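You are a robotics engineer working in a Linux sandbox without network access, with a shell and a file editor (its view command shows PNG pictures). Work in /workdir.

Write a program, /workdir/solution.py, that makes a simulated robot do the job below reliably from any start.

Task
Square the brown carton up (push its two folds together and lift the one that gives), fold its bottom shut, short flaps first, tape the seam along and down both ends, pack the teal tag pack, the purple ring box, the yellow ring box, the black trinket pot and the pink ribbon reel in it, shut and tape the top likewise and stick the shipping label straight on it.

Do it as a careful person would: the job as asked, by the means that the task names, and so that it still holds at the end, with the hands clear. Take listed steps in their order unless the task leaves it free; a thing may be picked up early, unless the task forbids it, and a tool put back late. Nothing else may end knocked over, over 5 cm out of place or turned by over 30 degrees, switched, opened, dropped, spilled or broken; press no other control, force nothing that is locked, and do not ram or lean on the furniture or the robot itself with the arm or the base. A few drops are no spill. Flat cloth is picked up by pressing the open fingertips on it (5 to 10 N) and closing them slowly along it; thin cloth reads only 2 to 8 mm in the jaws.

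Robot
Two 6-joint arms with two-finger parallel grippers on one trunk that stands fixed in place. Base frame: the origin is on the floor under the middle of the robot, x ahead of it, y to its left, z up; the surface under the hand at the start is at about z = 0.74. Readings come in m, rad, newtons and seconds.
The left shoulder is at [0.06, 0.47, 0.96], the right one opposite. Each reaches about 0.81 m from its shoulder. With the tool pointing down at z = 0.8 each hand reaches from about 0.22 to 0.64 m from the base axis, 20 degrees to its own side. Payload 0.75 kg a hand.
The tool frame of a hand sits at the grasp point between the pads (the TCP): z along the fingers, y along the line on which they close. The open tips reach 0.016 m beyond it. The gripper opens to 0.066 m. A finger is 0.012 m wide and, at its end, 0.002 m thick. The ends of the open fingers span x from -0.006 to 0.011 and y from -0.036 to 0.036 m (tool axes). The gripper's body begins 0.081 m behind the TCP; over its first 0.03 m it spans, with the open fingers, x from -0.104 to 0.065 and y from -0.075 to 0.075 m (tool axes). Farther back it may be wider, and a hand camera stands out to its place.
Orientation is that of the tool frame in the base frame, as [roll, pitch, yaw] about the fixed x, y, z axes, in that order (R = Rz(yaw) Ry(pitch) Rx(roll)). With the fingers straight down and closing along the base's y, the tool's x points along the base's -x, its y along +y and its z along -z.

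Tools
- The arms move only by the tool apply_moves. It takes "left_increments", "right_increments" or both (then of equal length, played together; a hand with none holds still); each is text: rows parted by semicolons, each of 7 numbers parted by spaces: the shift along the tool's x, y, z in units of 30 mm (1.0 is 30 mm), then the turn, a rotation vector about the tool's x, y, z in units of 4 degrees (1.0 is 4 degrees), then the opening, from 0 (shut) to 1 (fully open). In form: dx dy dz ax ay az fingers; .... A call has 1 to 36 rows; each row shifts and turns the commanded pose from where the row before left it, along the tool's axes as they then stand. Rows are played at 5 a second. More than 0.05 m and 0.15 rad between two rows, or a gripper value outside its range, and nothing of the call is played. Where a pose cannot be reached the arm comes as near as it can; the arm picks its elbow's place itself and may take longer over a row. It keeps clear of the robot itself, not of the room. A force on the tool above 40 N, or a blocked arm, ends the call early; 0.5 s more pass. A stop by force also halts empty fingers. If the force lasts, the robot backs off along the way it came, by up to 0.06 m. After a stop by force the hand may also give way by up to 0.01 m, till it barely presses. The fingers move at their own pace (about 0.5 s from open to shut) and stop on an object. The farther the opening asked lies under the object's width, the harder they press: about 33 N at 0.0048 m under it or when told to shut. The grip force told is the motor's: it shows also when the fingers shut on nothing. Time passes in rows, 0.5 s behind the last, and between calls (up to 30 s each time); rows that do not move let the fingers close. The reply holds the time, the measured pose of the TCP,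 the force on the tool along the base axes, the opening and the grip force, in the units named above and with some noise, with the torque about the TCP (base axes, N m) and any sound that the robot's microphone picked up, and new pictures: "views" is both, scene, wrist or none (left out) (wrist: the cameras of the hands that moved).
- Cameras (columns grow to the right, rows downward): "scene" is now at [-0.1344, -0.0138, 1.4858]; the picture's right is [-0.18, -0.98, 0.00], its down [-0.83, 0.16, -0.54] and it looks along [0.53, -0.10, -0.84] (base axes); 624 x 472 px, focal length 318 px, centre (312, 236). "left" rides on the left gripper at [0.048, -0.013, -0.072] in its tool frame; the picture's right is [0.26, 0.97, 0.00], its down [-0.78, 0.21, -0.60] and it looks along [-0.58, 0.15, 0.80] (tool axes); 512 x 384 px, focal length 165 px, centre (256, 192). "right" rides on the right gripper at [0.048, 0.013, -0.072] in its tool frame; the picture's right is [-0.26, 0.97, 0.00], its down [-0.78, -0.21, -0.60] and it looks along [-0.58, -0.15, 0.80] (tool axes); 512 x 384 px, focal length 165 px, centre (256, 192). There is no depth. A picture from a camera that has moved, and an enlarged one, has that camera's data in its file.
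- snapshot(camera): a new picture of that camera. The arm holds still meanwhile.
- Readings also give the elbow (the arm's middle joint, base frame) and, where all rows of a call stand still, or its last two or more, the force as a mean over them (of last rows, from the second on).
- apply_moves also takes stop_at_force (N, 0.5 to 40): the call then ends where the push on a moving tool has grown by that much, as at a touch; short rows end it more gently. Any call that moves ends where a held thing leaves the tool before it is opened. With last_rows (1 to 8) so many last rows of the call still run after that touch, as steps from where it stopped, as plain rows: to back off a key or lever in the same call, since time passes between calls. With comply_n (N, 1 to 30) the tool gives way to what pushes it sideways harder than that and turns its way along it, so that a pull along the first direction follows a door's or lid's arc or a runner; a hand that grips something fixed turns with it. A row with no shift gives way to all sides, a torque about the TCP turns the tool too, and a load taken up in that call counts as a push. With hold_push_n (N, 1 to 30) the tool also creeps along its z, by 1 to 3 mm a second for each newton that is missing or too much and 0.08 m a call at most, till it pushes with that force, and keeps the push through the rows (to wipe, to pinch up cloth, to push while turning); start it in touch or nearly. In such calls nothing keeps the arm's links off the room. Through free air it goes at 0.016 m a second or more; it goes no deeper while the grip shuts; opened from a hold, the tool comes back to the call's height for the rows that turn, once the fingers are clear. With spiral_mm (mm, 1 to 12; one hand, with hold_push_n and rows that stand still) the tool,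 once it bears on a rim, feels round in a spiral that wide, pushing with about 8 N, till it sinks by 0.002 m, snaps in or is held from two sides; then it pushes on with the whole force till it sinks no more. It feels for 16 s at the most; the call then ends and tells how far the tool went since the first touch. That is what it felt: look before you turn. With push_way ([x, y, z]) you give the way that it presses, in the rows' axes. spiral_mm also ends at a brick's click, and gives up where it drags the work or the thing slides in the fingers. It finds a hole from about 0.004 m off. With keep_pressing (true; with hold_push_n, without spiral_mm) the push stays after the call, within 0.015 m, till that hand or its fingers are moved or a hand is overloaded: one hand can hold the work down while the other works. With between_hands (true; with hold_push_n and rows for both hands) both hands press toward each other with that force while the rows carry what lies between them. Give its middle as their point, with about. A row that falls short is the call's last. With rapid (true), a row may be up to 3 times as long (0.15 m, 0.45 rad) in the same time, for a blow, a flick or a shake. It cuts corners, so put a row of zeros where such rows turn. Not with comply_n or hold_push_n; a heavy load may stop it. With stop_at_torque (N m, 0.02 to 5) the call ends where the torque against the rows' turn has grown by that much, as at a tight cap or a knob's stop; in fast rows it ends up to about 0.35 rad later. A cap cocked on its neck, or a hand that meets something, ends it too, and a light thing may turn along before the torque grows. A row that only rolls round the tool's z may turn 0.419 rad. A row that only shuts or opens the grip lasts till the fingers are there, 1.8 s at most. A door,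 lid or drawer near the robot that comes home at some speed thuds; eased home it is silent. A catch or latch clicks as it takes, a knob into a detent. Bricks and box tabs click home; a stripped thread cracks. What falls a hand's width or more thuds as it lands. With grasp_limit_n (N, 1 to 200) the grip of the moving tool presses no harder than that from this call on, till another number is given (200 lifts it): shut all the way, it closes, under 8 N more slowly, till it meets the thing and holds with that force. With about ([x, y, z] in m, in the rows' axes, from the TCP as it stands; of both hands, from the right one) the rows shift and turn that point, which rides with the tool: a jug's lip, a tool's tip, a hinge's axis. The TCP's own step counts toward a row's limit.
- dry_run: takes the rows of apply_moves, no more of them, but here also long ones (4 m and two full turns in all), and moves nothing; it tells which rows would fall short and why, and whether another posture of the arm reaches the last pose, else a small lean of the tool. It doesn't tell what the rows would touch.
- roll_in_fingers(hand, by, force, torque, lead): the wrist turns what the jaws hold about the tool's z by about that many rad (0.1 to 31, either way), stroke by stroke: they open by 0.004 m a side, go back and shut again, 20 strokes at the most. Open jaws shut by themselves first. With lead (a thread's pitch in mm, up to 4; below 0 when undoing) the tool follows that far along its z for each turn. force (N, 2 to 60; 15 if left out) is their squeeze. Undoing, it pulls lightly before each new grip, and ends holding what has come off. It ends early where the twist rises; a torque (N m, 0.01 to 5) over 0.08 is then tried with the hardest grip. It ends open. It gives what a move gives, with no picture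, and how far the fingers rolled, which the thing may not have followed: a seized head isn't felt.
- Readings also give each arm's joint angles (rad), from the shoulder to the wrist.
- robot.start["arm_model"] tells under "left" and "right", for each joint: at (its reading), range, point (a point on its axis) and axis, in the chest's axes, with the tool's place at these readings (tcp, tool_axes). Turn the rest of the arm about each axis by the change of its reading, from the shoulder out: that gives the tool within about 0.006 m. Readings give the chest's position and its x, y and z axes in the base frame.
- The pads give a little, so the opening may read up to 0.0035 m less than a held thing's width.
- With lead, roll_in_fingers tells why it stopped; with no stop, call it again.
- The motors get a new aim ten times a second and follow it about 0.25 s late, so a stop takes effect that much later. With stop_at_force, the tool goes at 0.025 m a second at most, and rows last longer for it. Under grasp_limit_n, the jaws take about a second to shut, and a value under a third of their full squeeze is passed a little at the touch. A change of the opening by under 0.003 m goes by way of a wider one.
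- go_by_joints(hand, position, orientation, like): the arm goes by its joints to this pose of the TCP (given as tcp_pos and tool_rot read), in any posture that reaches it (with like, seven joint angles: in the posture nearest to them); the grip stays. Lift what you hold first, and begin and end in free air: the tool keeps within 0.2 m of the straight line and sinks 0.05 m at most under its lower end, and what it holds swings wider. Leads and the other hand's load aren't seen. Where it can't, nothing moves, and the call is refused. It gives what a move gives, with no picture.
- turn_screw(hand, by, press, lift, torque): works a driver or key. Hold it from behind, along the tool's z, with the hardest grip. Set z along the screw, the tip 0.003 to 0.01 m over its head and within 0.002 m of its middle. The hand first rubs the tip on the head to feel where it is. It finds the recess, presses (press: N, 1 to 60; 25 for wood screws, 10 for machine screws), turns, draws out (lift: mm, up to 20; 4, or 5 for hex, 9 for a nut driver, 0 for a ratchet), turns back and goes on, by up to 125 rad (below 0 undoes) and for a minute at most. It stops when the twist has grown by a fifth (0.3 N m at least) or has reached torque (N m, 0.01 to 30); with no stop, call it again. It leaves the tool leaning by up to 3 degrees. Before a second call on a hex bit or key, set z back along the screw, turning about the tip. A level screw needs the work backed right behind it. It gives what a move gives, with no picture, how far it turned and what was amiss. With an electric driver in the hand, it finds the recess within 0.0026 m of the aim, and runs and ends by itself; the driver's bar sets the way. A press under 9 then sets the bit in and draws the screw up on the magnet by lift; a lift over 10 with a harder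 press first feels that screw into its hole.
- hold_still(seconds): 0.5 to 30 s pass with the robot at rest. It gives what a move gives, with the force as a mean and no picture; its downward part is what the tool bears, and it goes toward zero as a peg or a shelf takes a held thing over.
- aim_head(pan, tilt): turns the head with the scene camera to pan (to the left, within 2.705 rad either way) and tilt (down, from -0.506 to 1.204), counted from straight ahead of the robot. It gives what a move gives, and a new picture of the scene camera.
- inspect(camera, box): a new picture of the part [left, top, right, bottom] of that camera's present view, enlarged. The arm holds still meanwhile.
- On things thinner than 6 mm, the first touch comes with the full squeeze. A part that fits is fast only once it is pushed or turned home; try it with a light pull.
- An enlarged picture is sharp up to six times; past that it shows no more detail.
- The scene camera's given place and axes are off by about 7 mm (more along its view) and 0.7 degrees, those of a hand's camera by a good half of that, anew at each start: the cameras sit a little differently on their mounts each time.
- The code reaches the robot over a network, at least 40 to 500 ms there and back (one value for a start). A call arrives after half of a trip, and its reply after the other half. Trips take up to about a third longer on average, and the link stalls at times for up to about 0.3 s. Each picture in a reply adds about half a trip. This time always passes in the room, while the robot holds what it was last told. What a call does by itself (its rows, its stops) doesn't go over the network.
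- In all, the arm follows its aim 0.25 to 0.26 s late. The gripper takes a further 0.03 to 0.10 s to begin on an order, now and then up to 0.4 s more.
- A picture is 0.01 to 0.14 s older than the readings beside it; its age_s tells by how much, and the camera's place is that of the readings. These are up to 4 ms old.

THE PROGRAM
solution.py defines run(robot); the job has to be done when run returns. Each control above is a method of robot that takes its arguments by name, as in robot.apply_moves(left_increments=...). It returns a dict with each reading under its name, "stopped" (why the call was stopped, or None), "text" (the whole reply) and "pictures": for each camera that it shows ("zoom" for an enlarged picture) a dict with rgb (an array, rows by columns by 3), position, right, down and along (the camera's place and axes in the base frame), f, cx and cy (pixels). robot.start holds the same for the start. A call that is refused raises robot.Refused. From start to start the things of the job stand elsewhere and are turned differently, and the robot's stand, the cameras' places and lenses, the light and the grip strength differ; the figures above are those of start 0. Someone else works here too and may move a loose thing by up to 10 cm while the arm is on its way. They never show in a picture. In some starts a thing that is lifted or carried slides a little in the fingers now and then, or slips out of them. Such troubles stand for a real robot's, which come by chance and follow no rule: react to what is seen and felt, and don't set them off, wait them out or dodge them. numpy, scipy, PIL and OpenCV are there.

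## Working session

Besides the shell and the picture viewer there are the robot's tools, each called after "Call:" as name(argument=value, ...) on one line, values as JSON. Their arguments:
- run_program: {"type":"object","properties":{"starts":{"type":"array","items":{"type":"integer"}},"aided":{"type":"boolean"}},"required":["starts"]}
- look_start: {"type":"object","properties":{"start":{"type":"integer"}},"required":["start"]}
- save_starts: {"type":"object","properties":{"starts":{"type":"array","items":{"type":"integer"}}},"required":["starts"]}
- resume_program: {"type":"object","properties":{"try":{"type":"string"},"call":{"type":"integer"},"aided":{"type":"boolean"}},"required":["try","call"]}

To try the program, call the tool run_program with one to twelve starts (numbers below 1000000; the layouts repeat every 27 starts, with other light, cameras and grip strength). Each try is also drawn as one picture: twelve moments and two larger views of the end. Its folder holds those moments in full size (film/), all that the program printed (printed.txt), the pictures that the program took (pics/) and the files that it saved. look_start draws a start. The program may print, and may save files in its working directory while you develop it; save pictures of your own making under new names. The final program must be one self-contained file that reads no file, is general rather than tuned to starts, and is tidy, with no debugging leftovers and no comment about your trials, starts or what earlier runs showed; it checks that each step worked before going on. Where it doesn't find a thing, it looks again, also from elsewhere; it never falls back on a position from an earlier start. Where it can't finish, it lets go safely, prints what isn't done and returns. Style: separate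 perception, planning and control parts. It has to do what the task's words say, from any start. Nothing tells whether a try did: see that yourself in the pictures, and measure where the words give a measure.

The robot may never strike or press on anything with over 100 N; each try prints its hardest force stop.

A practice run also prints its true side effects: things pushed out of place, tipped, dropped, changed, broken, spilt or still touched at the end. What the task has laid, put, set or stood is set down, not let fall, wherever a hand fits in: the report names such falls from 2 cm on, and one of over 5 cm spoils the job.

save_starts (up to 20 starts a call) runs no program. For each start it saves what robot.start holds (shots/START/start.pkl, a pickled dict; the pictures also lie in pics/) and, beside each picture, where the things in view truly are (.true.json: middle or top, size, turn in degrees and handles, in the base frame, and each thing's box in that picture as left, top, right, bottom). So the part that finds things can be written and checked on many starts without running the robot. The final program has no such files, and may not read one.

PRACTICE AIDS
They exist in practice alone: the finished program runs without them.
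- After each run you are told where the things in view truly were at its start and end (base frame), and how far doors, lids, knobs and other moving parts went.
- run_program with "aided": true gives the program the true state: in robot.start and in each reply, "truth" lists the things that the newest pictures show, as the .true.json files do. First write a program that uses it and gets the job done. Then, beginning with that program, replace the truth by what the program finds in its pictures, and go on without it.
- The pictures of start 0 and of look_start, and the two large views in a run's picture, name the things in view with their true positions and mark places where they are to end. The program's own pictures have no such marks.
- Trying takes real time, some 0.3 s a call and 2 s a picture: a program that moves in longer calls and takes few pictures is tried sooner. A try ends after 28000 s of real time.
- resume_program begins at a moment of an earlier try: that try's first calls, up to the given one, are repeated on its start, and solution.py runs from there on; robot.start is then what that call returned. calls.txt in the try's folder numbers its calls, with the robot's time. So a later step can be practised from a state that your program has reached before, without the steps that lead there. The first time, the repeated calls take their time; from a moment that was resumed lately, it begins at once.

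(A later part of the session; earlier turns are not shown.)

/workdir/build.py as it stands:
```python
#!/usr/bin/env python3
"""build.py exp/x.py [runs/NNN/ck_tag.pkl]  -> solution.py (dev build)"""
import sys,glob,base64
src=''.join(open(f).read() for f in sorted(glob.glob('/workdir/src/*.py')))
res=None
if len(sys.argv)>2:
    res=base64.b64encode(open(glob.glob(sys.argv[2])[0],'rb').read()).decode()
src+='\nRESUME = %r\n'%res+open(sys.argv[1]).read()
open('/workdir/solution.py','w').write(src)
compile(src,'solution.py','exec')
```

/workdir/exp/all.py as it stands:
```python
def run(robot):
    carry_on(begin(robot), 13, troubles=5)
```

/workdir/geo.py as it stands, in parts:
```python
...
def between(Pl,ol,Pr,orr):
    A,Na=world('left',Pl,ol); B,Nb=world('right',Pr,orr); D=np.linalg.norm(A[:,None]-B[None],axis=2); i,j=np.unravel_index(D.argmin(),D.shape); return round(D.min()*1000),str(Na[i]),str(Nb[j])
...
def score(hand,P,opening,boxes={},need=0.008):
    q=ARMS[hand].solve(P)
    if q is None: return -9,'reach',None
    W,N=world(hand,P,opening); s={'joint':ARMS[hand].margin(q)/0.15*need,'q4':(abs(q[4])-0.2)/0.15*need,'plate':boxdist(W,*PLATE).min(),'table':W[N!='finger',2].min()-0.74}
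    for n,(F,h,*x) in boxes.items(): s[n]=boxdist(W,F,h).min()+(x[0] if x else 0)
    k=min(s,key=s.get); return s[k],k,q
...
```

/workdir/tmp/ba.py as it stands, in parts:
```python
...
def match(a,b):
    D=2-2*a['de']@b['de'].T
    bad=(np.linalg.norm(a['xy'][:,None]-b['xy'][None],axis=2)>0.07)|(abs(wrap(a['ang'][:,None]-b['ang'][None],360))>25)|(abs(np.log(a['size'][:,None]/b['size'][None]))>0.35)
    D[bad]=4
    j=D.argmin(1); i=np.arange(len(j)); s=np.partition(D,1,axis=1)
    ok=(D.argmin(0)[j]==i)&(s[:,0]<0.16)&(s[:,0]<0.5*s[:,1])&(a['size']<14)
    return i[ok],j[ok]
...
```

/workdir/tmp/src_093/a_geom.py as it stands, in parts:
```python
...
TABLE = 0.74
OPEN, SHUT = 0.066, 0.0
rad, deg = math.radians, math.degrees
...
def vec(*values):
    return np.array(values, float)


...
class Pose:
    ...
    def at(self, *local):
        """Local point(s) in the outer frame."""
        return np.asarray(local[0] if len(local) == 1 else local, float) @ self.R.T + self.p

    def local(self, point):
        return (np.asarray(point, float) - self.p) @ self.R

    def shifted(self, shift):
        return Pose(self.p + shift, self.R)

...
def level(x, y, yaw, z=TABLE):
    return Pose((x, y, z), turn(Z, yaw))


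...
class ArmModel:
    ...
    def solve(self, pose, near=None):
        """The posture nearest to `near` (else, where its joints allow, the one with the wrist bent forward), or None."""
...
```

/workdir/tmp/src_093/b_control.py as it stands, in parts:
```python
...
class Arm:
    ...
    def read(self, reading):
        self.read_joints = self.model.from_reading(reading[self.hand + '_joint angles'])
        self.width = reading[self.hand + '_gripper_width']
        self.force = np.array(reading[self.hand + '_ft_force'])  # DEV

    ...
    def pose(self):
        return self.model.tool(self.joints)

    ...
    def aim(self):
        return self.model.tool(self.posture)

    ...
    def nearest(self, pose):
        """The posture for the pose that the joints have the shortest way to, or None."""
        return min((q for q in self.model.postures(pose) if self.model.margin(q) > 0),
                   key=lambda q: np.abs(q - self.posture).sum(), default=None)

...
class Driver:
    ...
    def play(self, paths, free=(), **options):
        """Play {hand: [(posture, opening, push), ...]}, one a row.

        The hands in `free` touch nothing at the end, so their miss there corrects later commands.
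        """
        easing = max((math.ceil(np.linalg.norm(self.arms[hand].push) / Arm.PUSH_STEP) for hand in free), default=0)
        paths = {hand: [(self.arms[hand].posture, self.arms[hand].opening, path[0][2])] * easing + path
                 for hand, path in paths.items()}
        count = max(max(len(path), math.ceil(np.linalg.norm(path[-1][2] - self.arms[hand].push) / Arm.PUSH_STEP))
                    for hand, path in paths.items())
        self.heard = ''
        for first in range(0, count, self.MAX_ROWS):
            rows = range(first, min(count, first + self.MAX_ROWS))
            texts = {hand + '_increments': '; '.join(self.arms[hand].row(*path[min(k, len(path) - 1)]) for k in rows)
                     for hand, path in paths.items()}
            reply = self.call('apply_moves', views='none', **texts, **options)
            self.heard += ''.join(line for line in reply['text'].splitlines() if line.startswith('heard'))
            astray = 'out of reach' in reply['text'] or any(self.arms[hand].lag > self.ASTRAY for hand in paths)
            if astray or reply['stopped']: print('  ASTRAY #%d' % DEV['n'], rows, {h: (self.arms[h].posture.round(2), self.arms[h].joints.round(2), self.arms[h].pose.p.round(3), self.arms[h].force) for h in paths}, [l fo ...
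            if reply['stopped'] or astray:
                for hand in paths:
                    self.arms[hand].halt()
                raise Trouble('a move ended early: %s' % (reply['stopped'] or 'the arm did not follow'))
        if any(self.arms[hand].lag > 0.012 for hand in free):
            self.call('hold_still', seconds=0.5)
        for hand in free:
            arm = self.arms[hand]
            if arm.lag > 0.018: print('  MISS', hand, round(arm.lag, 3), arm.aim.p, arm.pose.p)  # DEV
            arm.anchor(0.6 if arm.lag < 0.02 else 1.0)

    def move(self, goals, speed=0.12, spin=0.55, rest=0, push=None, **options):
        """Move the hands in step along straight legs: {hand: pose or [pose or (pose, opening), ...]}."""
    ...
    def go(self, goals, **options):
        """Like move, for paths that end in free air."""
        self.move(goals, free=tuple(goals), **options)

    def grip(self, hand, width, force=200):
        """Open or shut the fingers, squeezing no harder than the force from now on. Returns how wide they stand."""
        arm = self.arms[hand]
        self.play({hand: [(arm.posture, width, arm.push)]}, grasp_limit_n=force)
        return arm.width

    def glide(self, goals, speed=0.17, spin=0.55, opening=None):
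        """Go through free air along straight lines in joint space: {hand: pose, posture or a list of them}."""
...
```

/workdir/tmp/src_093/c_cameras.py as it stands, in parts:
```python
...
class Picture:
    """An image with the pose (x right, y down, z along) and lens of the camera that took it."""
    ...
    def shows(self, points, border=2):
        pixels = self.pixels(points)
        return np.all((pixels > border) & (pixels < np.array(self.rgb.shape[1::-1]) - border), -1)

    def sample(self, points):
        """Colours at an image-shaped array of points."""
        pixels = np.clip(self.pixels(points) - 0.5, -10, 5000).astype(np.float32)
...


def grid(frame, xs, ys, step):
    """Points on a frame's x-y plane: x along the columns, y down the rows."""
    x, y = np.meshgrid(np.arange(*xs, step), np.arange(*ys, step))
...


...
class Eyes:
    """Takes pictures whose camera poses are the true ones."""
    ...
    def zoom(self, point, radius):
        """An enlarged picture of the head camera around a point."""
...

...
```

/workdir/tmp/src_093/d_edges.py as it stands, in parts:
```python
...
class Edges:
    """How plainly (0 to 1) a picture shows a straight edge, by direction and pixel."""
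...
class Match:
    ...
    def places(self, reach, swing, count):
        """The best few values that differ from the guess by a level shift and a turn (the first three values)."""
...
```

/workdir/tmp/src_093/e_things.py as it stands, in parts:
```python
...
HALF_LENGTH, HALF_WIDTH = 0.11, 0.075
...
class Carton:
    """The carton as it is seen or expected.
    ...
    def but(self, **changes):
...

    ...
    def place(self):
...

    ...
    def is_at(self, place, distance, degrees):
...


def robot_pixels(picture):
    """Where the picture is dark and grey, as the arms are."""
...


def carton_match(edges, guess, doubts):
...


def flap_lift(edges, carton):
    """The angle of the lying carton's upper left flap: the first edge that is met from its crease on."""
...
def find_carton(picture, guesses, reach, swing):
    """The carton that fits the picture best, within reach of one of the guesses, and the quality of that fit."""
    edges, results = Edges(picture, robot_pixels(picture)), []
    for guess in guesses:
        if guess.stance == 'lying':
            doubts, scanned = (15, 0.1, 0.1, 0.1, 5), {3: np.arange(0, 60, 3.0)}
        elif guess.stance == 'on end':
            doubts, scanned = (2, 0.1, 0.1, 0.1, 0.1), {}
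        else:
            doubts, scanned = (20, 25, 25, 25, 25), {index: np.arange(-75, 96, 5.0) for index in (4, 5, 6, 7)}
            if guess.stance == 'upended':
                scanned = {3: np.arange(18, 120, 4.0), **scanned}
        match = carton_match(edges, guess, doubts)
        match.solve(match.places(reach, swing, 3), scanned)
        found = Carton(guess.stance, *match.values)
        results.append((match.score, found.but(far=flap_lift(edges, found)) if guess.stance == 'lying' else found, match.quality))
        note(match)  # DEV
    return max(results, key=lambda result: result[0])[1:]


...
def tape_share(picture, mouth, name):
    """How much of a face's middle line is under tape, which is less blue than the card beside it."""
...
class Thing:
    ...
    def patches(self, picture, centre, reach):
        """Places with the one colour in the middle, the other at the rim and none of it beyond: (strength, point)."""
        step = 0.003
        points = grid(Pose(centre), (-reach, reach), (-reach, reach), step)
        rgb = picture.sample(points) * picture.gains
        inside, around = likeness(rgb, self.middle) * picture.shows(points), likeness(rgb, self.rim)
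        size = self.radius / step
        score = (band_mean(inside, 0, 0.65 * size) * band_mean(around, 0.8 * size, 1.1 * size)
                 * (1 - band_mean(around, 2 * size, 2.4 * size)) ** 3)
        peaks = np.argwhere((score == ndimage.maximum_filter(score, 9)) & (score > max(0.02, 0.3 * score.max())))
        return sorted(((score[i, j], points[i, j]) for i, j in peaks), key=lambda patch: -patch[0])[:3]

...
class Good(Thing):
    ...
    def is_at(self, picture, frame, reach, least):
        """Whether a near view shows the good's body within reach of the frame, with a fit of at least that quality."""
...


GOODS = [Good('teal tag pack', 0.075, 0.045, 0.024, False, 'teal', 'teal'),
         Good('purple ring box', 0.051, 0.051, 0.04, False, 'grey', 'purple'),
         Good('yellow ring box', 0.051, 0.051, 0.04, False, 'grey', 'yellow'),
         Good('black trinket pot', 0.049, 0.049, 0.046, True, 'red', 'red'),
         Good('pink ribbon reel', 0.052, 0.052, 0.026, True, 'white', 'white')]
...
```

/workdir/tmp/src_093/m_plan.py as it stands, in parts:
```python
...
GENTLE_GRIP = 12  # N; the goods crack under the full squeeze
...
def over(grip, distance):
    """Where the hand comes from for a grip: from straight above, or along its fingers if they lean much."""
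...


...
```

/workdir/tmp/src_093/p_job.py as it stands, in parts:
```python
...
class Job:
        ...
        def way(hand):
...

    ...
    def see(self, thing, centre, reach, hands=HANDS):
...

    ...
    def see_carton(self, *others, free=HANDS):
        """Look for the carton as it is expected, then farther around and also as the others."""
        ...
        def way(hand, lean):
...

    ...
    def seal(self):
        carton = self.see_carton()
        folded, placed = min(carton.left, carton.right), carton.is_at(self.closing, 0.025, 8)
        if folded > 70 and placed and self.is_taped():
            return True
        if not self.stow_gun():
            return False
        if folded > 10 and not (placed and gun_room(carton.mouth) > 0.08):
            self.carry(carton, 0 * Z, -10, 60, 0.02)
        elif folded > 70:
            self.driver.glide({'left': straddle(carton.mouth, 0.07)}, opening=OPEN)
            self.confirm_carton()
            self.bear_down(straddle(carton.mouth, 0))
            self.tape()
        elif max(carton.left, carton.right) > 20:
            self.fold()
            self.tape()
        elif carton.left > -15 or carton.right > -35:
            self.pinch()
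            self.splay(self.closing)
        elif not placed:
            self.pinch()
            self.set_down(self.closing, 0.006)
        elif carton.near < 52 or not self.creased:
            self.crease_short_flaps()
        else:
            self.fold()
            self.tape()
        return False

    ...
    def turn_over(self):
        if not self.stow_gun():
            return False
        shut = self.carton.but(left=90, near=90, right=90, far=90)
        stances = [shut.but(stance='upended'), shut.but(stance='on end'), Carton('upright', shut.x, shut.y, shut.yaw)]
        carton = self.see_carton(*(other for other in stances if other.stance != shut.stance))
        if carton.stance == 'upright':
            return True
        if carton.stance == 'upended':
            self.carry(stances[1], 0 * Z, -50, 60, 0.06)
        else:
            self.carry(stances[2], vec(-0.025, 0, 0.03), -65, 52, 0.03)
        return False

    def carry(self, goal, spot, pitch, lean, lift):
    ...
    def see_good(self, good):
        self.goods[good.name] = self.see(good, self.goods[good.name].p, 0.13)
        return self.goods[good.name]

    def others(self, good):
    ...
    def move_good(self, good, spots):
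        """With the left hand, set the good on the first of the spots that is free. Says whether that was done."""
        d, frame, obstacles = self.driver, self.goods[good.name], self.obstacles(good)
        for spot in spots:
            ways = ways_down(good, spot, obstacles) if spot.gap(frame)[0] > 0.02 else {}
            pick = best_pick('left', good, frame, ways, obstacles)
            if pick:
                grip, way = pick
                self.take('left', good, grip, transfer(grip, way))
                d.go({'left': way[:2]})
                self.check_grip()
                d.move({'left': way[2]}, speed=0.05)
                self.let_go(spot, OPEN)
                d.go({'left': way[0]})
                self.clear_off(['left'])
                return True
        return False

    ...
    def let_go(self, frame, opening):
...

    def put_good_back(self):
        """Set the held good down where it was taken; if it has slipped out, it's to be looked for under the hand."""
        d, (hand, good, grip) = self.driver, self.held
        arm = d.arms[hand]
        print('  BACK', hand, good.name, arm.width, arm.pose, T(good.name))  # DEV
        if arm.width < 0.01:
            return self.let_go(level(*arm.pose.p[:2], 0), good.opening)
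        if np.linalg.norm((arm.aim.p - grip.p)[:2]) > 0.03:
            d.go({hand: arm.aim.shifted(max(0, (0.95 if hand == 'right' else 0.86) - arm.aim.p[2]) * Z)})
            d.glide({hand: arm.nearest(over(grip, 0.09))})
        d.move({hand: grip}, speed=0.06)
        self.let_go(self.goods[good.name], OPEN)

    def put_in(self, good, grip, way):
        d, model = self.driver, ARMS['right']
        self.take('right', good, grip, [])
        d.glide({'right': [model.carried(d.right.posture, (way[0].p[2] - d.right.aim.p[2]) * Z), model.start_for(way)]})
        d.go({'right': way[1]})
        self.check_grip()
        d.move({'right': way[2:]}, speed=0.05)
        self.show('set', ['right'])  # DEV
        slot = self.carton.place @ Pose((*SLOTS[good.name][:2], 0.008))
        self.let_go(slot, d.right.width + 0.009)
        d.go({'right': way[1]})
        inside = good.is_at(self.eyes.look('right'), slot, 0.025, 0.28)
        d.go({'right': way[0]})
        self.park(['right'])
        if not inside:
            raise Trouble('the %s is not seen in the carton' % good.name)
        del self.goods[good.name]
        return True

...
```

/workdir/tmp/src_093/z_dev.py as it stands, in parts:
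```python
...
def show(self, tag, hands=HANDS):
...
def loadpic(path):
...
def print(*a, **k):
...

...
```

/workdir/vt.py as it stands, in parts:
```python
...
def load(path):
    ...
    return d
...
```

View /workdir/tmp/m.png

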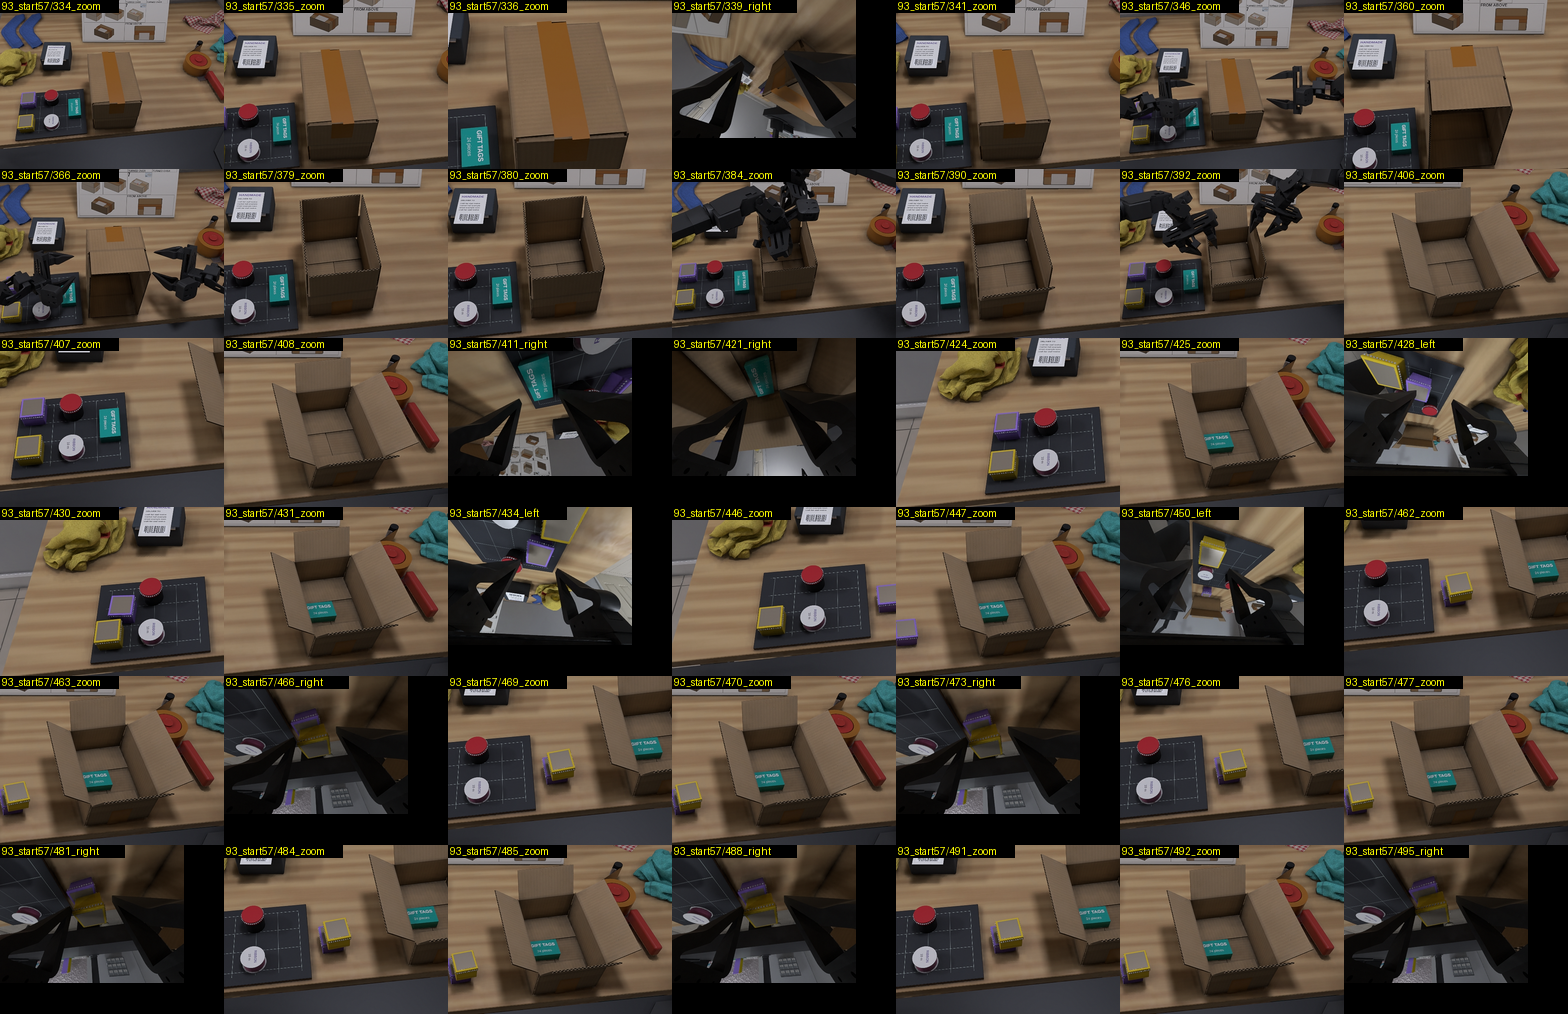

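```bash
cd /workdir && python3 - <<'E'
import glob,re,collections,numpy as np
good=collections.defaultdict(list);bad=collections.defaultdict(list)
for f in sorted(glob.glob('runs/08[0-9]_*/log.txt')+glob.glob('runs/090_*/log.txt')):
    for l in open(f):
        m=re.match(r'  (teal|purple|yellow|black|pink|tape|shipping) \[.*\] \S+ q([\d.]+) c([\d.]+) err \[\s*(\S+)\s+(\S+)\s*\]',l)
        if m and float(m[3])>0:
            e=np.hypot(float(m[4]),float(m[5]))
            (good if e<20 else bad)[m[1]].append((float(m[2]),float(m[3])))
for k in good:
    g=np.array(good[k]);b=np.array(bad[k]).reshape(-1,2)
    print(k,len(g),'q',np.percentile(g[:,0],[0,5,50]),'c',np.percentile(g[:,1],[0,5,50]),'bad',len(b),sorted(map(tuple,b.tolist()))[::-1][:6])
E
awk 'NR>=380 && NR<=402' runs/093_start57/calls.txt | tr '\n' ';' | sed 's/apply_moves/m/g; s/ s / /g'; sed -n 1,217p src/c_cameras.py
```

```text
teal 140 q [0.38  0.606 0.66 ] c [0.05   0.2395 0.34  ] bad 0 []
purple 125 q [0.55  0.572 0.61 ] c [0.2  0.21 0.36] bad 3 [(0.37, 0.08), (0.2, 0.11), (0.13, 0.07)]
yellow 115 q [0.56 0.58 0.63] c [0.1  0.13 0.21] bad 0 []
black 122 q [0.47 0.5  0.55] c [0.44   0.4705 0.56  ] bad 0 []
pink 117 q [0.53  0.558 0.59 ] c [0.16  0.218 0.31 ] bad 53 [(0.27, 0.29), (0.27, 0.19), (0.27, 0.11), (0.26, 0.29), (0.26, 0.19), (0.26, 0.17)]
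shipping 173 q [0.59 0.65 0.73] c [0.11 0.13 0.24] bad 198 [(0.57, 0.1), (0.56, 0.08), (0.55, 0.1), (0.55, 0.09), (0.55, 0.07), (0.52, 0.08)]
tape 147 q [0.42 0.49 0.56] c [0.19 0.29 0.37] bad 16 [(0.16, 0.12), (0.15, 0.14), (0.15, 0.14), (0.15, 0.11), (0.14, 0.13), (0.14, 0.12)]
380 793.9 m;381 794.1 inspect;382 794.4 inspect;383 799.9 m;384 801.0 m;385 801.2 snapshot;386 803.0 m;387 804.8 m;388 806.3 m;389 810.4 m;390 811.6 m;391 813.0 m;392 816.7 m;393 819.0 m;394 820.3 m;395 825.9 m;396 826.1 inspect;397 826.5 inspect;398 832.3 m;399 833.5 m;400 833.7 snapshot;401 835.8 m;402 837.7 m;# ======================================================================================
# Perception: pictures, and the calibration of cameras and joints against one another
# ======================================================================================

class Picture:
    """An image with the pose (x right, y down, z along) and lens of the camera that took it."""

    def __init__(self, rgb, pose, f, centre, gains=None):
        self.rgb, self.pose, self.f, self.centre, self.gains = rgb, pose, f, np.array(centre, float), gains

    @classmethod
    def given(cls, data):
        axes = Rotation.from_matrix(np.column_stack([data['right'], data['down'], data['along']]))
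        return cls(np.asarray(data['rgb']), Pose(data['position'], axes.as_matrix()), data['f'],
                   (data['cx'], data['cy']))

    def pixels(self, points):
        """Where the points show; far outside the image for those behind the camera."""
        local = self.pose.local(points)
        return self.centre + self.f * local[..., :2] / np.maximum(local[..., 2:], 1e-3)

    def shows(self, points, border=2):
        pixels = self.pixels(points)
        return np.all((pixels > border) & (pixels < np.array(self.rgb.shape[1::-1]) - border), -1)

    def sample(self, points):
        """Colours at an image-shaped array of points."""
        pixels = np.clip(self.pixels(points) - 0.5, -10, 5000).astype(np.float32)
        return cv2.remap(self.rgb, pixels[..., 0], pixels[..., 1], cv2.INTER_LINEAR, borderMode=cv2.BORDER_REPLICATE)


def grid(frame, xs, ys, step):
    """Points on a frame's x-y plane: x along the columns, y down the rows."""
    x, y = np.meshgrid(np.arange(*xs, step), np.arange(*ys, step))
    return frame.at(np.stack([x, y, np.zeros_like(x)], -1))


class Features:
    """SIFT features of a picture, taken after warping it onto a plane so that all views look alike."""

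    STEP = 0.0012

    def __init__(self, picture, points):
        grey = cv2.cvtColor(picture.sample(points), cv2.COLOR_RGB2GRAY)
        keys, codes = cv2.SIFT_create(600, contrastThreshold=0.02).detectAndCompute(
            grey, picture.shows(points, 4).astype(np.uint8))
        small = [i for i, key in enumerate(keys) if key.size < 14]
        self.spots = np.array([keys[i].pt for i in small], np.float32).reshape(-1, 2)
        self.angles = np.array([keys[i].angle for i in small])
        self.sizes = np.array([keys[i].size for i in small])
        if small:
            self.codes = np.sqrt(codes[small] / codes[small].sum(1, keepdims=True))
            places = points[0, 0] + self.spots @ np.array([points[0, 1] - points[0, 0], points[1, 0] - points[0, 0]])
            self.flat = (picture.pixels(places) - picture.centre) / picture.f

    def matches(self, other, slack):
        """Index pairs of features that look alike and agree with one plane to within `slack`."""
        if min(len(self.spots), len(other.spots)) < 8:
            return []
        unlike = 2 - 2 * self.codes @ other.codes.T
        i, j = np.nonzero(unlike < 0.32)
        fits = ((np.linalg.norm(self.spots[i] - other.spots[j], axis=1) < 0.09 / self.STEP)
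                & (np.abs(wrap(self.angles[i] - other.angles[j], 360)) < 25)
                & (np.abs(np.log(self.sizes[i] / other.sizes[j])) < 0.4))
        table = np.full(unlike.shape, 4, np.float32)
        table[i[fits], j[fits]] = unlike[i[fits], j[fits]]
        i, j = np.arange(len(table)), table.argmin(1)
        best, second = np.partition(table, 1, axis=1)[:, :2].T
        clear = (table.argmin(0)[j] == i) & (best < 0.16) & (best < 0.5 * second)
        i, j = i[clear], j[clear]
        if len(i) < 8:
            return []
        agree = cv2.findHomography(self.spots[i], other.spots[j], cv2.RANSAC, slack / self.STEP)[1]
        return list(zip(i[agree[:, 0] > 0], j[agree[:, 0] > 0])) if agree is not None and agree.sum() >= 7 else []


def feature_tracks(pictures):
    """Sightings of points common to several pictures: (picture index, track index, ray slopes)."""
    upright = Pose((0.63, 0, TABLE), tool_axes(vec(0.87, 0, -0.5), vec(-0.5, 0, -0.87)))
    level = Pose((0, 0, TABLE + 0.015), tool_axes(-Z, -X))
    planes = [(grid(upright, (-0.25, 0.5), (-0.42, 0.06), Features.STEP), 0.003),
              (grid(level, (-0.38, 0.6), (-0.72, -0.2), Features.STEP), 0.01)]
    sightings, links = {}, []
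    for plane, (points, slack) in enumerate(planes):
        found = [Features(picture, points) for picture in pictures]
        for a, b in zip(*np.triu_indices(len(found), 1)):
            for pair in found[a].matches(found[b], slack):
                keys = [(view, plane, *found[view].flat[k].round(5)) for view, k in zip((a, b), pair)]
                links.append([sightings.setdefault(key, len(sightings)) for key in keys])
    if not links:
        raise Trouble('the cameras see nothing in common')
    graph = sparse.coo_matrix((np.ones(len(links)), np.transpose(links)), shape=(len(sightings),) * 2)
    track = sparse.csgraph.connected_components(graph, directed=False)[1]
    table = np.array(list(sightings))
    view = table[:, 0].astype(int)
    length = np.bincount(track)
    distinct = np.bincount(np.unique(np.c_[track, view], axis=0)[:, 0])
    keep = ((length >= 3) & (length == distinct))[track]
    return view[keep], np.unique(track[keep], return_inverse=True)[1], table[keep, 2:]


class Calibration:
    """Joint offsets and camera mounts, found by making the rays of all cameras meet."""

    SPREAD = np.r_[np.tile([0.03] * 6 + [0.004] * 3 + [0.008] * 3, 2), [0.007] * 3, [0.012] * 3]

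    def __init__(self):
        self.values = np.zeros(len(self.SPREAD))
        self.views = []  # (camera, its pose as given, joint readings)
        self.tracks = None
        self.touches = {}  # hand: (joint readings, a point of the tool, its true height)

    def offsets(self, hand):
        return self.values[12 * HANDS.index(hand):][:6]

    def true_pose(self, camera, given, read_joints):
        """Where a camera truly stood that was reported at `given`."""
        if camera == 'scene':
            return given @ nudge(self.values[24:])
        model = ARMS[camera]
        mount = model.tool(read_joints).inv() @ given @ nudge(self.values[12 * HANDS.index(camera) + 6:])
        return model.tool(read_joints + self.offsets(camera)) @ mount

    def misses(self, weight):
        """By what angle each ray misses the point where the rays of its track come nearest."""
        view, track, flat = self.tracks
        poses = [self.true_pose(*shot) for shot in self.views]
        origin = np.array([pose.p for pose in poses])[view]
        ray = np.einsum('nij,nj->ni', np.array([pose.R for pose in poses])[view], np.c_[flat, np.ones(len(flat))])
        ray /= np.linalg.norm(ray, axis=1, keepdims=True)
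        across = (np.eye(3) - ray[:, :, None] * ray[:, None, :]) * weight[:, None, None]
        gather = sparse.csr_matrix((np.ones(len(track)), (track, np.arange(len(track)))))
        normal = (gather @ across.reshape(-1, 9)).reshape(-1, 3, 3) + 1e-6 * np.eye(3)
        pull = gather @ np.einsum('nij,nj->ni', across, origin) + 1e-6 * vec(0.6, 0, 0.8)
        seen = np.linalg.solve(normal, pull[..., None])[track, :, 0] - origin
        return np.cross(ray, seen) / np.linalg.norm(seen, axis=1, keepdims=True)

    def fit(self):
        """Fit the values to the tracks and touches. Returns their doubt (m) at the tools."""
        def costs(values):
            self.values = values
            heights = [(ARMS[hand].tool(joints + self.offsets(hand)).at(point)[2] - height) / 0.001
                       for hand, (joints, point, height) in self.touches.items()]
            return np.r_[(self.misses(weight) * np.sqrt(weight)[:, None]).ravel() / 0.004, heights, values / self.SPREAD]

        weight, values = np.ones(len(self.tracks[0])), self.values
        for _ in range(10):
            now = costs(values)
            slopes = np.transpose([(costs(values + step) - now) / 1e-6 for step in 1e-6 * np.eye(len(values))])
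            self.values = values = values - np.linalg.lstsq(slopes, now, rcond=None)[0]
            miss = np.linalg.norm(self.misses(weight), axis=1)
            weight = 1 / (1 + (miss / (2 * np.median(miss))) ** 2)
        spread = np.sqrt(np.diag(np.linalg.inv(slopes.T @ slopes)))
        print('calibration', len(miss), np.bincount(self.tracks[0]), round(np.median(miss), 4), (0.4 * spread[[0, 1, 2, 12, 13, 14]].max() * 1000).round(1))  # DEV
        return 0.4 * spread[[0, 1, 2, 12, 13, 14]].max() + np.median(miss)


class Eyes:
    """Takes pictures whose camera poses are the true ones."""

    TABLE_COLOUR = vec(190, 150, 110)

    def __init__(self, driver):
        self.driver = driver
        self.calibration = Calibration()
        self.gains = {}  # for each camera, what gives the table its usual colour
        self.head = None

    def aim_head(self, pan, tilt):
        self.head = Picture.given(self.driver.call('aim_head', pan=pan, tilt=tilt)['pictures']['scene'])

    def raw(self, camera, box=None):
        """A shot as the robot reports it: (camera, picture, joint readings)."""
        if box is None:
            data = self.driver.call('snapshot', camera=camera)['pictures'][camera]
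        else:
            data = self.driver.call('inspect', camera=camera, box=box)['pictures']['zoom']
        joints = self.driver.arms[camera].read_joints if camera in HANDS else None
        return camera, Picture.given(data), joints

    def corrected(self, shot):
        camera, picture, joints = shot
        return Picture(picture.rgb, self.calibration.true_pose(camera, picture.pose, joints), picture.f,
                       picture.centre, self.gains.get(camera))

    def look(self, camera):
        return self.corrected(self.raw(camera))

    def box_around(self, point, radius):
        """The part of the head camera's view that holds a ball, shaped like the whole view."""
        head = self.corrected(('scene', self.head, None))
        size = np.array(head.rgb.shape[1::-1])
        half = np.minimum(size / size[1] * head.f * radius / head.pose.local(point)[2], size / 2)
        middle = np.clip(head.pixels(point), half, size - half)
        return [int(round(v)) for v in (*(middle - half), *(middle + half))]

    def zoom(self, point, radius):
        """An enlarged picture of the head camera around a point."""
        return self.corrected(self.raw('scene', self.box_around(point, radius)))

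    def learn(self, shots):
        """Calibrate by shots of the same things from many places. Returns the doubt (m) that is left."""
        self.calibration.views = [(camera, picture.pose, joints) for camera, picture, joints in shots]
        self.calibration.tracks = feature_tracks([picture for _, picture, _ in shots])
        table = grid(level(0, 0, 0), (0.3, 0.6), (-0.6, 0), 0.004)
        for name in ('scene', *HANDS):
            colours = np.concatenate([picture.sample(table)[picture.shows(table)] for camera, picture, _ in shots if camera == name])
            self.gains[name] = self.TABLE_COLOUR / np.median(colours[colours[:, 0] > 1.2 * colours[:, 2]], 0)
        return self.refit()

    def refit(self):
        doubt = self.calibration.fit()
        for hand, arm in self.driver.arms.items():
            arm.set_offsets(self.calibration.offsets(hand))
        return doubt
```

```bash
cd /workdir && ./build.py exp/all.py && cat > tmp/given.py <<'E'
import json,glob
def given(path):
    d=json.load(open(path[:-4]+'.json')); d['rgb']=cv2.imread(path)[...,::-1].copy()
    pic=Picture.given(d)
    base=sorted(glob.glob(os.path.dirname(path)+'/*zoom.png'))[:3]
    if path.endswith('zoom.png'):
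        table = grid(level(0, 0, 0), (0.3, 0.6), (-0.6, 0), 0.004); cols=[]
        for b in base:
            e=json.load(open(b[:-4]+'.json')); e['rgb']=cv2.imread(b)[...,::-1].copy(); p=Picture.given(e); cols.append(p.sample(table)[p.shows(table)])
        c=np.concatenate(cols); pic.gains=Eyes.TABLE_COLOUR/np.median(c[c[:,0]>1.2*c[:,2]],0)
    return pic
DEV['pics']=False
E
./py <<'E'
exec(open('tmp/given.py').read())
for f in ('424','446','462'):
    p=given(f'runs/093_start57/pics/{f}_zoom.png')
    for g in GOODS:
        print(f,g.name,[(round(float(s),3),pt[:2].round(2)) for s,pt in g.patches(p,vec(0.35,0.1,0.748+g.height),0.25)])
import glob
for s in range(54,66):
    fs=sorted(glob.glob(f'runs/093_start{s}/pics/*zoom.png'))
    p=given(fs[4])
    print(s,p.gains.round(2),[[round(float(s),2) for s,pt in g.patches(p,vec(0.42,0.16,0.748+g.height),0.3)] for g in GOODS])
E
```

```text
424 teal tag pack []
424 purple ring box [(0.362, array([0.39, 0.21]))]
424 yellow ring box [(0.184, array([0.29, 0.21]))]
424 black trinket pot [(0.565, array([0.39, 0.12]))]
424 pink ribbon reel [(0.25, array([0.6 , 0.12])), (0.249, array([0.29, 0.12]))]
446 teal tag pack []
446 purple ring box [(0.17, array([ 0.32, -0.05]))]
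446 yellow ring box [(0.177, array([0.29, 0.21]))]
446 black trinket pot [(0.569, array([0.39, 0.12]))]
446 pink ribbon reel [(0.25, array([0.29, 0.12])), (0.248, array([0.6 , 0.12]))]
462 teal tag pack []
462 purple ring box [(0.068, array([ 0.33, -0.05])), (0.024, array([ 0.31, -0.01]))]
462 yellow ring box [(0.11, array([ 0.33, -0.06]))]
462 black trinket pot [(0.567, array([0.39, 0.12]))]
462 pink ribbon reel [(0.256, array([0.6 , 0.12])), (0.248, array([0.29, 0.12]))]
54 [1.27 1.2  1.1 ] [[0.38], [0.43], [0.23], [0.54], [0.38, 0.34, 0.2]]
55 [1.26 1.22 1.16] [[0.35], [0.37], [0.21], [0.57], [0.33, 0.2, 0.16]]
56 [1.3  1.2  1.11] [[0.35], [0.41], [0.24], [0.56], [0.36, 0.27, 0.24]]
57 [1.64 1.61 1.53] [[0.3], [0.39], [0.22], [0.53], [0.41, 0.26, 0.19]]
58 [1.26 1.2  1.15] [[0.35], [0.32], [0.21], [0.5], [0.37, 0.28, 0.27]]
59 [1.12 1.06 1.02] [[0.34], [0.44], [0.22], [0.52], [0.42, 0.35, 0.34]]
60 [1.56 1.55 1.51] [[0.29], [0.44], [0.22], [0.53], [0.26, 0.18, 0.17]]
61 [1.5  1.47 1.43] [[0.32], [0.36], [0.23], [0.52], [0.35, 0.29, 0.2]]
62 [1.19 1.19 1.18] [[0.33], [0.34], [0.2], [0.61], [0.35, 0.32, 0.3]]
63 [1.5  1.42 1.34] [[0.35], [0.42], [0.23], [0.57], [0.49, 0.3, 0.18]]
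64 [1.5  1.55 1.51] [[0.34], [0.43], [0.25], [0.61], [0.37, 0.33, 0.24]]
65 [1.39 1.38 1.33] [[0.39], [0.35], [0.27], [0.6], [0.34, 0.31, 0.28]]
```

```bash
cd /workdir && ./py <<'E'
exec(open('tmp/given.py').read())
import re
for f in sorted(glob.glob('runs/090_*/log.txt')+glob.glob('runs/086_*/log.txt')):
    d=os.path.dirname(f); L=open(f).read().splitlines(); out=[]
    for i,l in enumerate(L):
        m=re.match(r'== step 4 call (\d+)',l)
        if m:
            s=next(x for x in L[i:] if 'SEE' in x).split()
            pf=f'{d}/p{int(m[1])+1:04d}.pic'
            if not os.path.exists(pf): continue
            p=loadpic(pf); c=Carton('upended',float(s[2]),float(s[3]),rad(float(s[4])),90,90,90,90,90) if s[1]!='on' else None
            if c:
                e=Edges(p,robot_pixels(p)); r=[]
                for g in (c,Carton('upright',c.x,c.y,c.yaw)):
                    fc,q=find_carton(p,[g],0.03,rad(10)); mm=carton_match(e,fc,[1]*5).solve(); r.append('%.2f/%.0f'%(q,mm.score))
                out.append('%s t%.2f %s'%(s[1],tape_share(p,c.mouth,'seam'),r))
    print(d[5:],out)
E
```

```text
086_start14 ["upended t1.00 ['0.54/75', '0.42/54']", "upright t0.22 ['0.50/80', '0.65/121']"]
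086_start15 ["upended t1.00 ['0.55/84', '0.42/62']", "upright t0.19 ['0.46/53', '0.67/124']"]
086_start16 []
086_start17 ["upended t1.00 ['0.54/81', '0.47/77']", "upright t0.25 ['0.45/63', '0.64/129']"]
086_start19 ["upended t1.00 ['0.53/75', '0.43/56']", "upright t0.16 ['0.44/50', '0.66/121']"]
086_start20 ["upended t1.00 ['0.58/74', '0.48/74']", "upright t0.24 ['0.46/73', '0.65/130']"]
086_start21 ["upended t1.00 ['0.53/64', '0.45/63']", "upright t0.19 ['0.37/39', '0.59/113']"]
086_start22 ["upended t1.00 ['0.56/75', '0.45/63']", "upright t0.15 ['0.50/81', '0.66/120']"]
086_start23 ["upended t1.00 ['0.54/79', '0.46/68']", "upright t0.19 ['0.49/65', '0.67/124']"]
086_start24 ["upended t1.00 ['0.56/70', '0.46/67']", "upright t0.19 ['0.45/55', '0.63/114']"]
086_start25 ["upended t1.00 ['0.55/74', '0.42/59']", "upright t0.19 ['0.47/64', '0.63/121']"]
086_start26 ["upended t1.00 ['0.55/76', '0.44/62']", "upright t0.17 ['0.45/55', '0.62/120']"]
090_start18 ["upended t1.00 ['0.50/67', '0.46/70']", "upright t0.19 ['0.47/68', '0.65/129']"]
090_start27 ["upended t1.00 ['0.50/62', '0.44/66']", "upright t0.18 ['0.49/63', '0.64/117']"]
090_start28 ["upended t1.00 ['0.58/76', '0.40/54']", "upright t0.10 ['0.48/62', '0.65/118']"]
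090_start29 ["upended t1.00 ['0.53/69', '0.48/70']", "upright t0.18 ['0.44/52', '0.66/133']"]
090_start32 ["upended t1.00 ['0.54/71', '0.46/65']", "upright t0.20 ['0.51/75', '0.65/119']"]
090_start33 ["upended t1.00 ['0.55/69', '0.43/63']", "upright t0.10 ['0.48/62', '0.65/119']"]
090_start36 ["upended t1.00 ['0.53/84', '0.47/75']", "upright t0.12 ['0.47/61', '0.67/135']"]
090_start40 ["upended t1.00 ['0.57/75', '0.45/69']", "upright t0.07 ['0.49/76', '0.65/126']"]
090_start43 ["upended t1.00 ['0.55/78', '0.48/70']", "upright t0.01 ['0.44/51', '0.64/127']"]
090_start48 ["upended t1.00 ['0.53/73', '0.39/52']", "upright t0.17 ['0.44/53', '0.57/118']"]
090_start49 ["upended t1.00 ['0.51/60', '0.47/68']", "upright t0.25 ['0.45/51', '0.66/124']"]
090_start51 ["upended t1.00 ['0.56/71', '0.45/62']", "upright t0.19 ['0.51/73', '0.62/112']"]
```

```bash
cd /workdir && python3 - <<'E'
import glob,re,collections,numpy as np
Q=collections.defaultdict(list)
for f in sorted(glob.glob('runs/08[2-9]_*/log.txt')+glob.glob('runs/090_*/log.txt')):
    for l in open(f):
        m=re.match(r'== step (\d+)',l)
        if m: step=int(m[1])
        m=re.match(r'  SEE (\w+).* sh(\d+) fl \[\s*(\S+)\s+(\S+)\s+(\S+)\s+(\S+?)\] q([\d.]+)(?:.*err \[\s*(\S+)\s+(\S+))?',l)
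        if m and float(m[7])>0: Q[(step if not 6<=step<=10 else 6,m[1],int(m[3])>60,int(m[4])>40)].append((float(m[7]),np.hypot(float(m[8] or 0),float(m[9] or 0))))
for k in sorted(Q):
    a=np.array(Q[k]); print(k,len(a),np.percentile(a[:,0],[0,10,50]).round(2),'err',np.percentile(a[:,1],[50,90,100]).round())
E
```

```text
(2, 'lying', False, False) 202 [0.54 0.57 0.6 ] err [ 4.  9. 13.]
(2, 'upended', False, False) 68 [0.5  0.53 0.6 ] err [ 6. 11. 17.]
(3, 'upended', False, False) 34 [0.61 0.63 0.66] err [ 4.  9. 11.]
(3, 'upended', False, True) 46 [0.62 0.64 0.68] err [ 4.  9. 11.]
(3, 'upended', True, True) 37 [0.53 0.53 0.55] err [ 4.  9. 10.]
(4, 'on', True, True) 33 [0.53 0.54 0.56] err [ 7. 13. 15.]
(4, 'upended', True, True) 33 [0.52 0.53 0.55] err [ 4.  9. 10.]
(4, 'upright', False, False) 33 [0.57 0.62 0.65] err [ 4.  8. 11.]
(5, 'upright', False, False) 100 [0.57 0.6  0.64] err [ 4.  9. 13.]
(6, 'upright', False, False) 309 [0.53 0.58 0.62] err [ 4.  9. 14.]
(6, 'upright', False, True) 11 [0.58 0.59 0.61] err [4. 6. 6.]
(11, 'upright', False, False) 54 [0.53 0.54 0.59] err [ 4.  9. 14.]
(11, 'upright', False, True) 51 [0.57 0.6  0.68] err [ 4.  8. 11.]
(11, 'upright', True, True) 41 [0.53 0.54 0.56] err [ 4.  7. 12.]
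(12, 'upright', False, True) 1 [0.55 0.55 0.55] err [7. 7. 7.]
(12, 'upright', True, True) 58 [0.52 0.53 0.56] err [ 5.  7. 12.]
(14, 'upright', True, True) 3 [0.56 0.56 0.57] err [4. 4. 4.]
```

```bash
cd /workdir && cat > tmp/st1.py <<'E'
exec(open('tmp/given.py').read())
import re
from multiprocessing import Pool
def one(f):
    d=os.path.dirname(f); L=open(f).read().splitlines(); out=[]
    for i,l in enumerate(L):
        m=re.match(r'== step 4 call (\d+)',l)
        if m:
            s=next(x for x in L[i:] if 'SEE' in x).replace('on end','onend').split()
            pf=f'{d}/p{int(m[1])+1:04d}.pic'
            if not os.path.exists(pf): continue
            p=loadpic(pf); c=Carton('upended',float(s[2]),float(s[3]),rad(float(s[4])),90,90,90,90,90); r=[]
            e=Edges(p,robot_pixels(p))
            for g in (c,c.but(stance='on end'),Carton('upright',c.x,c.y,c.yaw)):
                fc,q=find_carton(p,[g],0.1,rad(30)); mm=carton_match(e,fc,[1]*5).solve(); r.append('%.2f/%3.0f'%(q,mm.score))
            out.append('%s %s'%(s[1][:5],' '.join(r)))
    return d[5:]+' '+' | '.join(out)
with Pool(8) as P:
    for r in P.map(one,sorted(glob.glob('runs/090_*/log.txt')+glob.glob('runs/086_*[24]/log.txt'))): print(r)
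E
nproc; ./py < tmp/st1.py
```

```text
2
086_start14 upend 0.54/ 75 0.31/ 16 0.42/ 54 | onend 0.44/ 43 0.55/ 72 0.47/ 61 | uprig 0.50/ 80 0.29/ 13 0.65/121
086_start22 upend 0.56/ 75 0.30/ 14 0.45/ 63 | onend 0.41/ 36 0.55/ 70 0.34/ 37 | uprig 0.50/ 81 0.30/ 16 0.66/120
086_start24 upend 0.56/ 70 0.38/ 27 0.46/ 67 | onend 0.47/ 54 0.58/ 87 0.40/ 53 | uprig 0.45/ 55 0.34/ 25 0.63/114
090_start18 upend 0.50/ 67 0.31/ 19 0.46/ 70 | onend 0.40/ 34 0.57/ 76 0.45/ 58 | uprig 0.47/ 68 0.32/ 19 0.65/129
090_start27 upend 0.50/ 62 0.32/ 19 0.44/ 66 | onend 0.47/ 53 0.58/ 87 0.45/ 61 | uprig 0.49/ 63 0.31/ 19 0.64/117
090_start28 upend 0.58/ 76 0.36/ 24 0.40/ 54 | onend 0.42/ 40 0.58/ 87 0.47/ 60 | uprig 0.48/ 62 0.32/ 21 0.65/118
090_start29 upend 0.53/ 69 0.31/ 15 0.48/ 70 | onend 0.42/ 42 0.59/ 82 0.35/ 32 | uprig 0.45/ 68 0.31/ 16 0.66/133
090_start32 upend 0.54/ 71 0.33/ 21 0.46/ 65 | onend 0.43/ 43 0.56/ 75 0.41/ 37 | uprig 0.51/ 75 0.34/ 23 0.65/119
090_start33 upend 0.55/ 69 0.31/ 14 0.43/ 63 | onend 0.42/ 39 0.59/ 87 0.47/ 61 | uprig 0.48/ 62 0.33/ 19 0.65/119
090_start36 upend 0.53/ 84 0.36/ 26 0.47/ 75 | onend 0.44/ 47 0.56/ 83 0.47/ 63 | uprig 0.47/ 61 0.36/ 32 0.67/135
090_start40 upend 0.57/ 75 0.32/ 18 0.45/ 69 | onend 0.44/ 43 0.58/ 84 0.46/ 65 | uprig 0.49/ 76 0.30/ 16 0.65/126
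090_start43 upend 0.55/ 78 0.39/ 23 0.48/ 70 | onend 0.37/ 30 0.52/ 67 0.41/ 52 | uprig 0.41/ 54 0.35/ 19 0.64/127
090_start48 upend 0.53/ 73 0.37/ 25 0.39/ 52 | onend 0.41/ 40 0.53/ 66 0.38/ 40 | uprig 0.44/ 53 0.32/ 24 0.57/118
090_start49 upend 0.51/ 60 0.27/  6 0.47/ 68 | onend 0.41/ 34 0.55/ 71 0.35/ 37 | uprig 0.46/ 56 0.29/ 13 0.66/124
090_start51 upend 0.56/ 71 0.31/ 16 0.45/ 62 | onend 0.43/ 43 0.57/ 85 0.42/ 43 | uprig 0.51/ 73 0.32/ 22 0.62/112
```

```bash
cd /workdir && python3 - <<'E'
import sys; sys.path.insert(0,'tmp'); from ed import *
sub('E','''        results.append((match.score, found.but(far=flap_lift(edges, found)) if guess.stance == 'lying' else found, match.quality))
''','''        if guess.stance == 'lying':
            found = found.but(far=flap_lift(edges, found))
        results.append((match.score * match.quality ** 2, found, match.quality))
''')
sub('E','max(0.02, 0.3 * score.max())','max(0.06, 0.3 * score.max())')
sub('P','''        carton = self.see_carton(*(other for other in stances if other.stance != shut.stance))
        if carton.stance == 'upright':
''','''        carton = self.see_carton(*(other for other in stances if other.stance != shut.stance))
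        if carton.stance != 'on end':  # either way up it has the same outline, but only its bottom is taped
            top = stances[0].at(carton.place).mouth
            stance = stances[0 if tape_share(self.eyes.zoom(top.p, 0.13), top, 'seam') > 0.55 else 2]
            if stance.stance != carton.stance:
                self.carton = stance.at(carton.place)
                carton = self.see_carton()
        if carton.stance == 'upright':
''')
sub('P','''        self.goods[good.name] = self.see(good, self.goods[good.name].p, 0.13)
        return self.goods[good.name]
''','''        """Look for the good around its last place, and failing that all over the work place."""
        try:
            self.goods[good.name] = self.see(good, self.goods[good.name].p, 0.13, [])
        except Trouble:
            self.goods[good.name] = self.see(good, vec(0.4, 0.02, TABLE), 0.3)
        return self.goods[good.name]
''')
sub('P','''        carton = self.see_carton()
        if not carton.is_at(self.places.packing, 0.03, 10):
''','''        carton = self.see_carton()
        if np.all(np.abs(carton.place.local(frame.p)[:2]) < (HALF_LENGTH, HALF_WIDTH)):
            del self.goods[good.name]
            return True
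        if not carton.is_at(self.places.packing, 0.03, 10):
''')
between('P','    def put_good_back(self):','    def put_in(self','''    def put_good_back(self):
        """Set the held good down where it was taken; if it has slipped out, it's to be looked for under the hand."""
        d, (hand, good, grip) = self.driver, self.held
        arm = d.arms[hand]
        print('  BACK', hand, good.name, arm.width, arm.pose, T(good.name))  # DEV
        carried = np.linalg.norm((arm.aim.p - grip.p)[:2]) > 0.03
        if d.grip(hand, SHUT, force=GENTLE_GRIP) > 0.01 and carried:
            d.go({hand: arm.aim.shifted(max(0, (0.95 if hand == 'right' else 0.86) - arm.aim.p[2]) * Z)})
        if arm.width < 0.01:
            return self.let_go(level(*arm.pose.p[:2], 0), 0.03)
        if carried:
            d.glide({hand: arm.nearest(over(grip, 0.09))})
        d.move({hand: grip}, speed=0.06)
        self.let_go(self.goods[good.name], OPEN)

''')
sub('P','''                d.move({'left': way[2]}, speed=0.05)
''','''                d.move({'left': way[2]}, speed=0.05)
                self.show('set', ['left'])  # DEV
''')
E
./build.py exp/all.py; cp -r src tmp/src_094
```

```text
(no output)
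```

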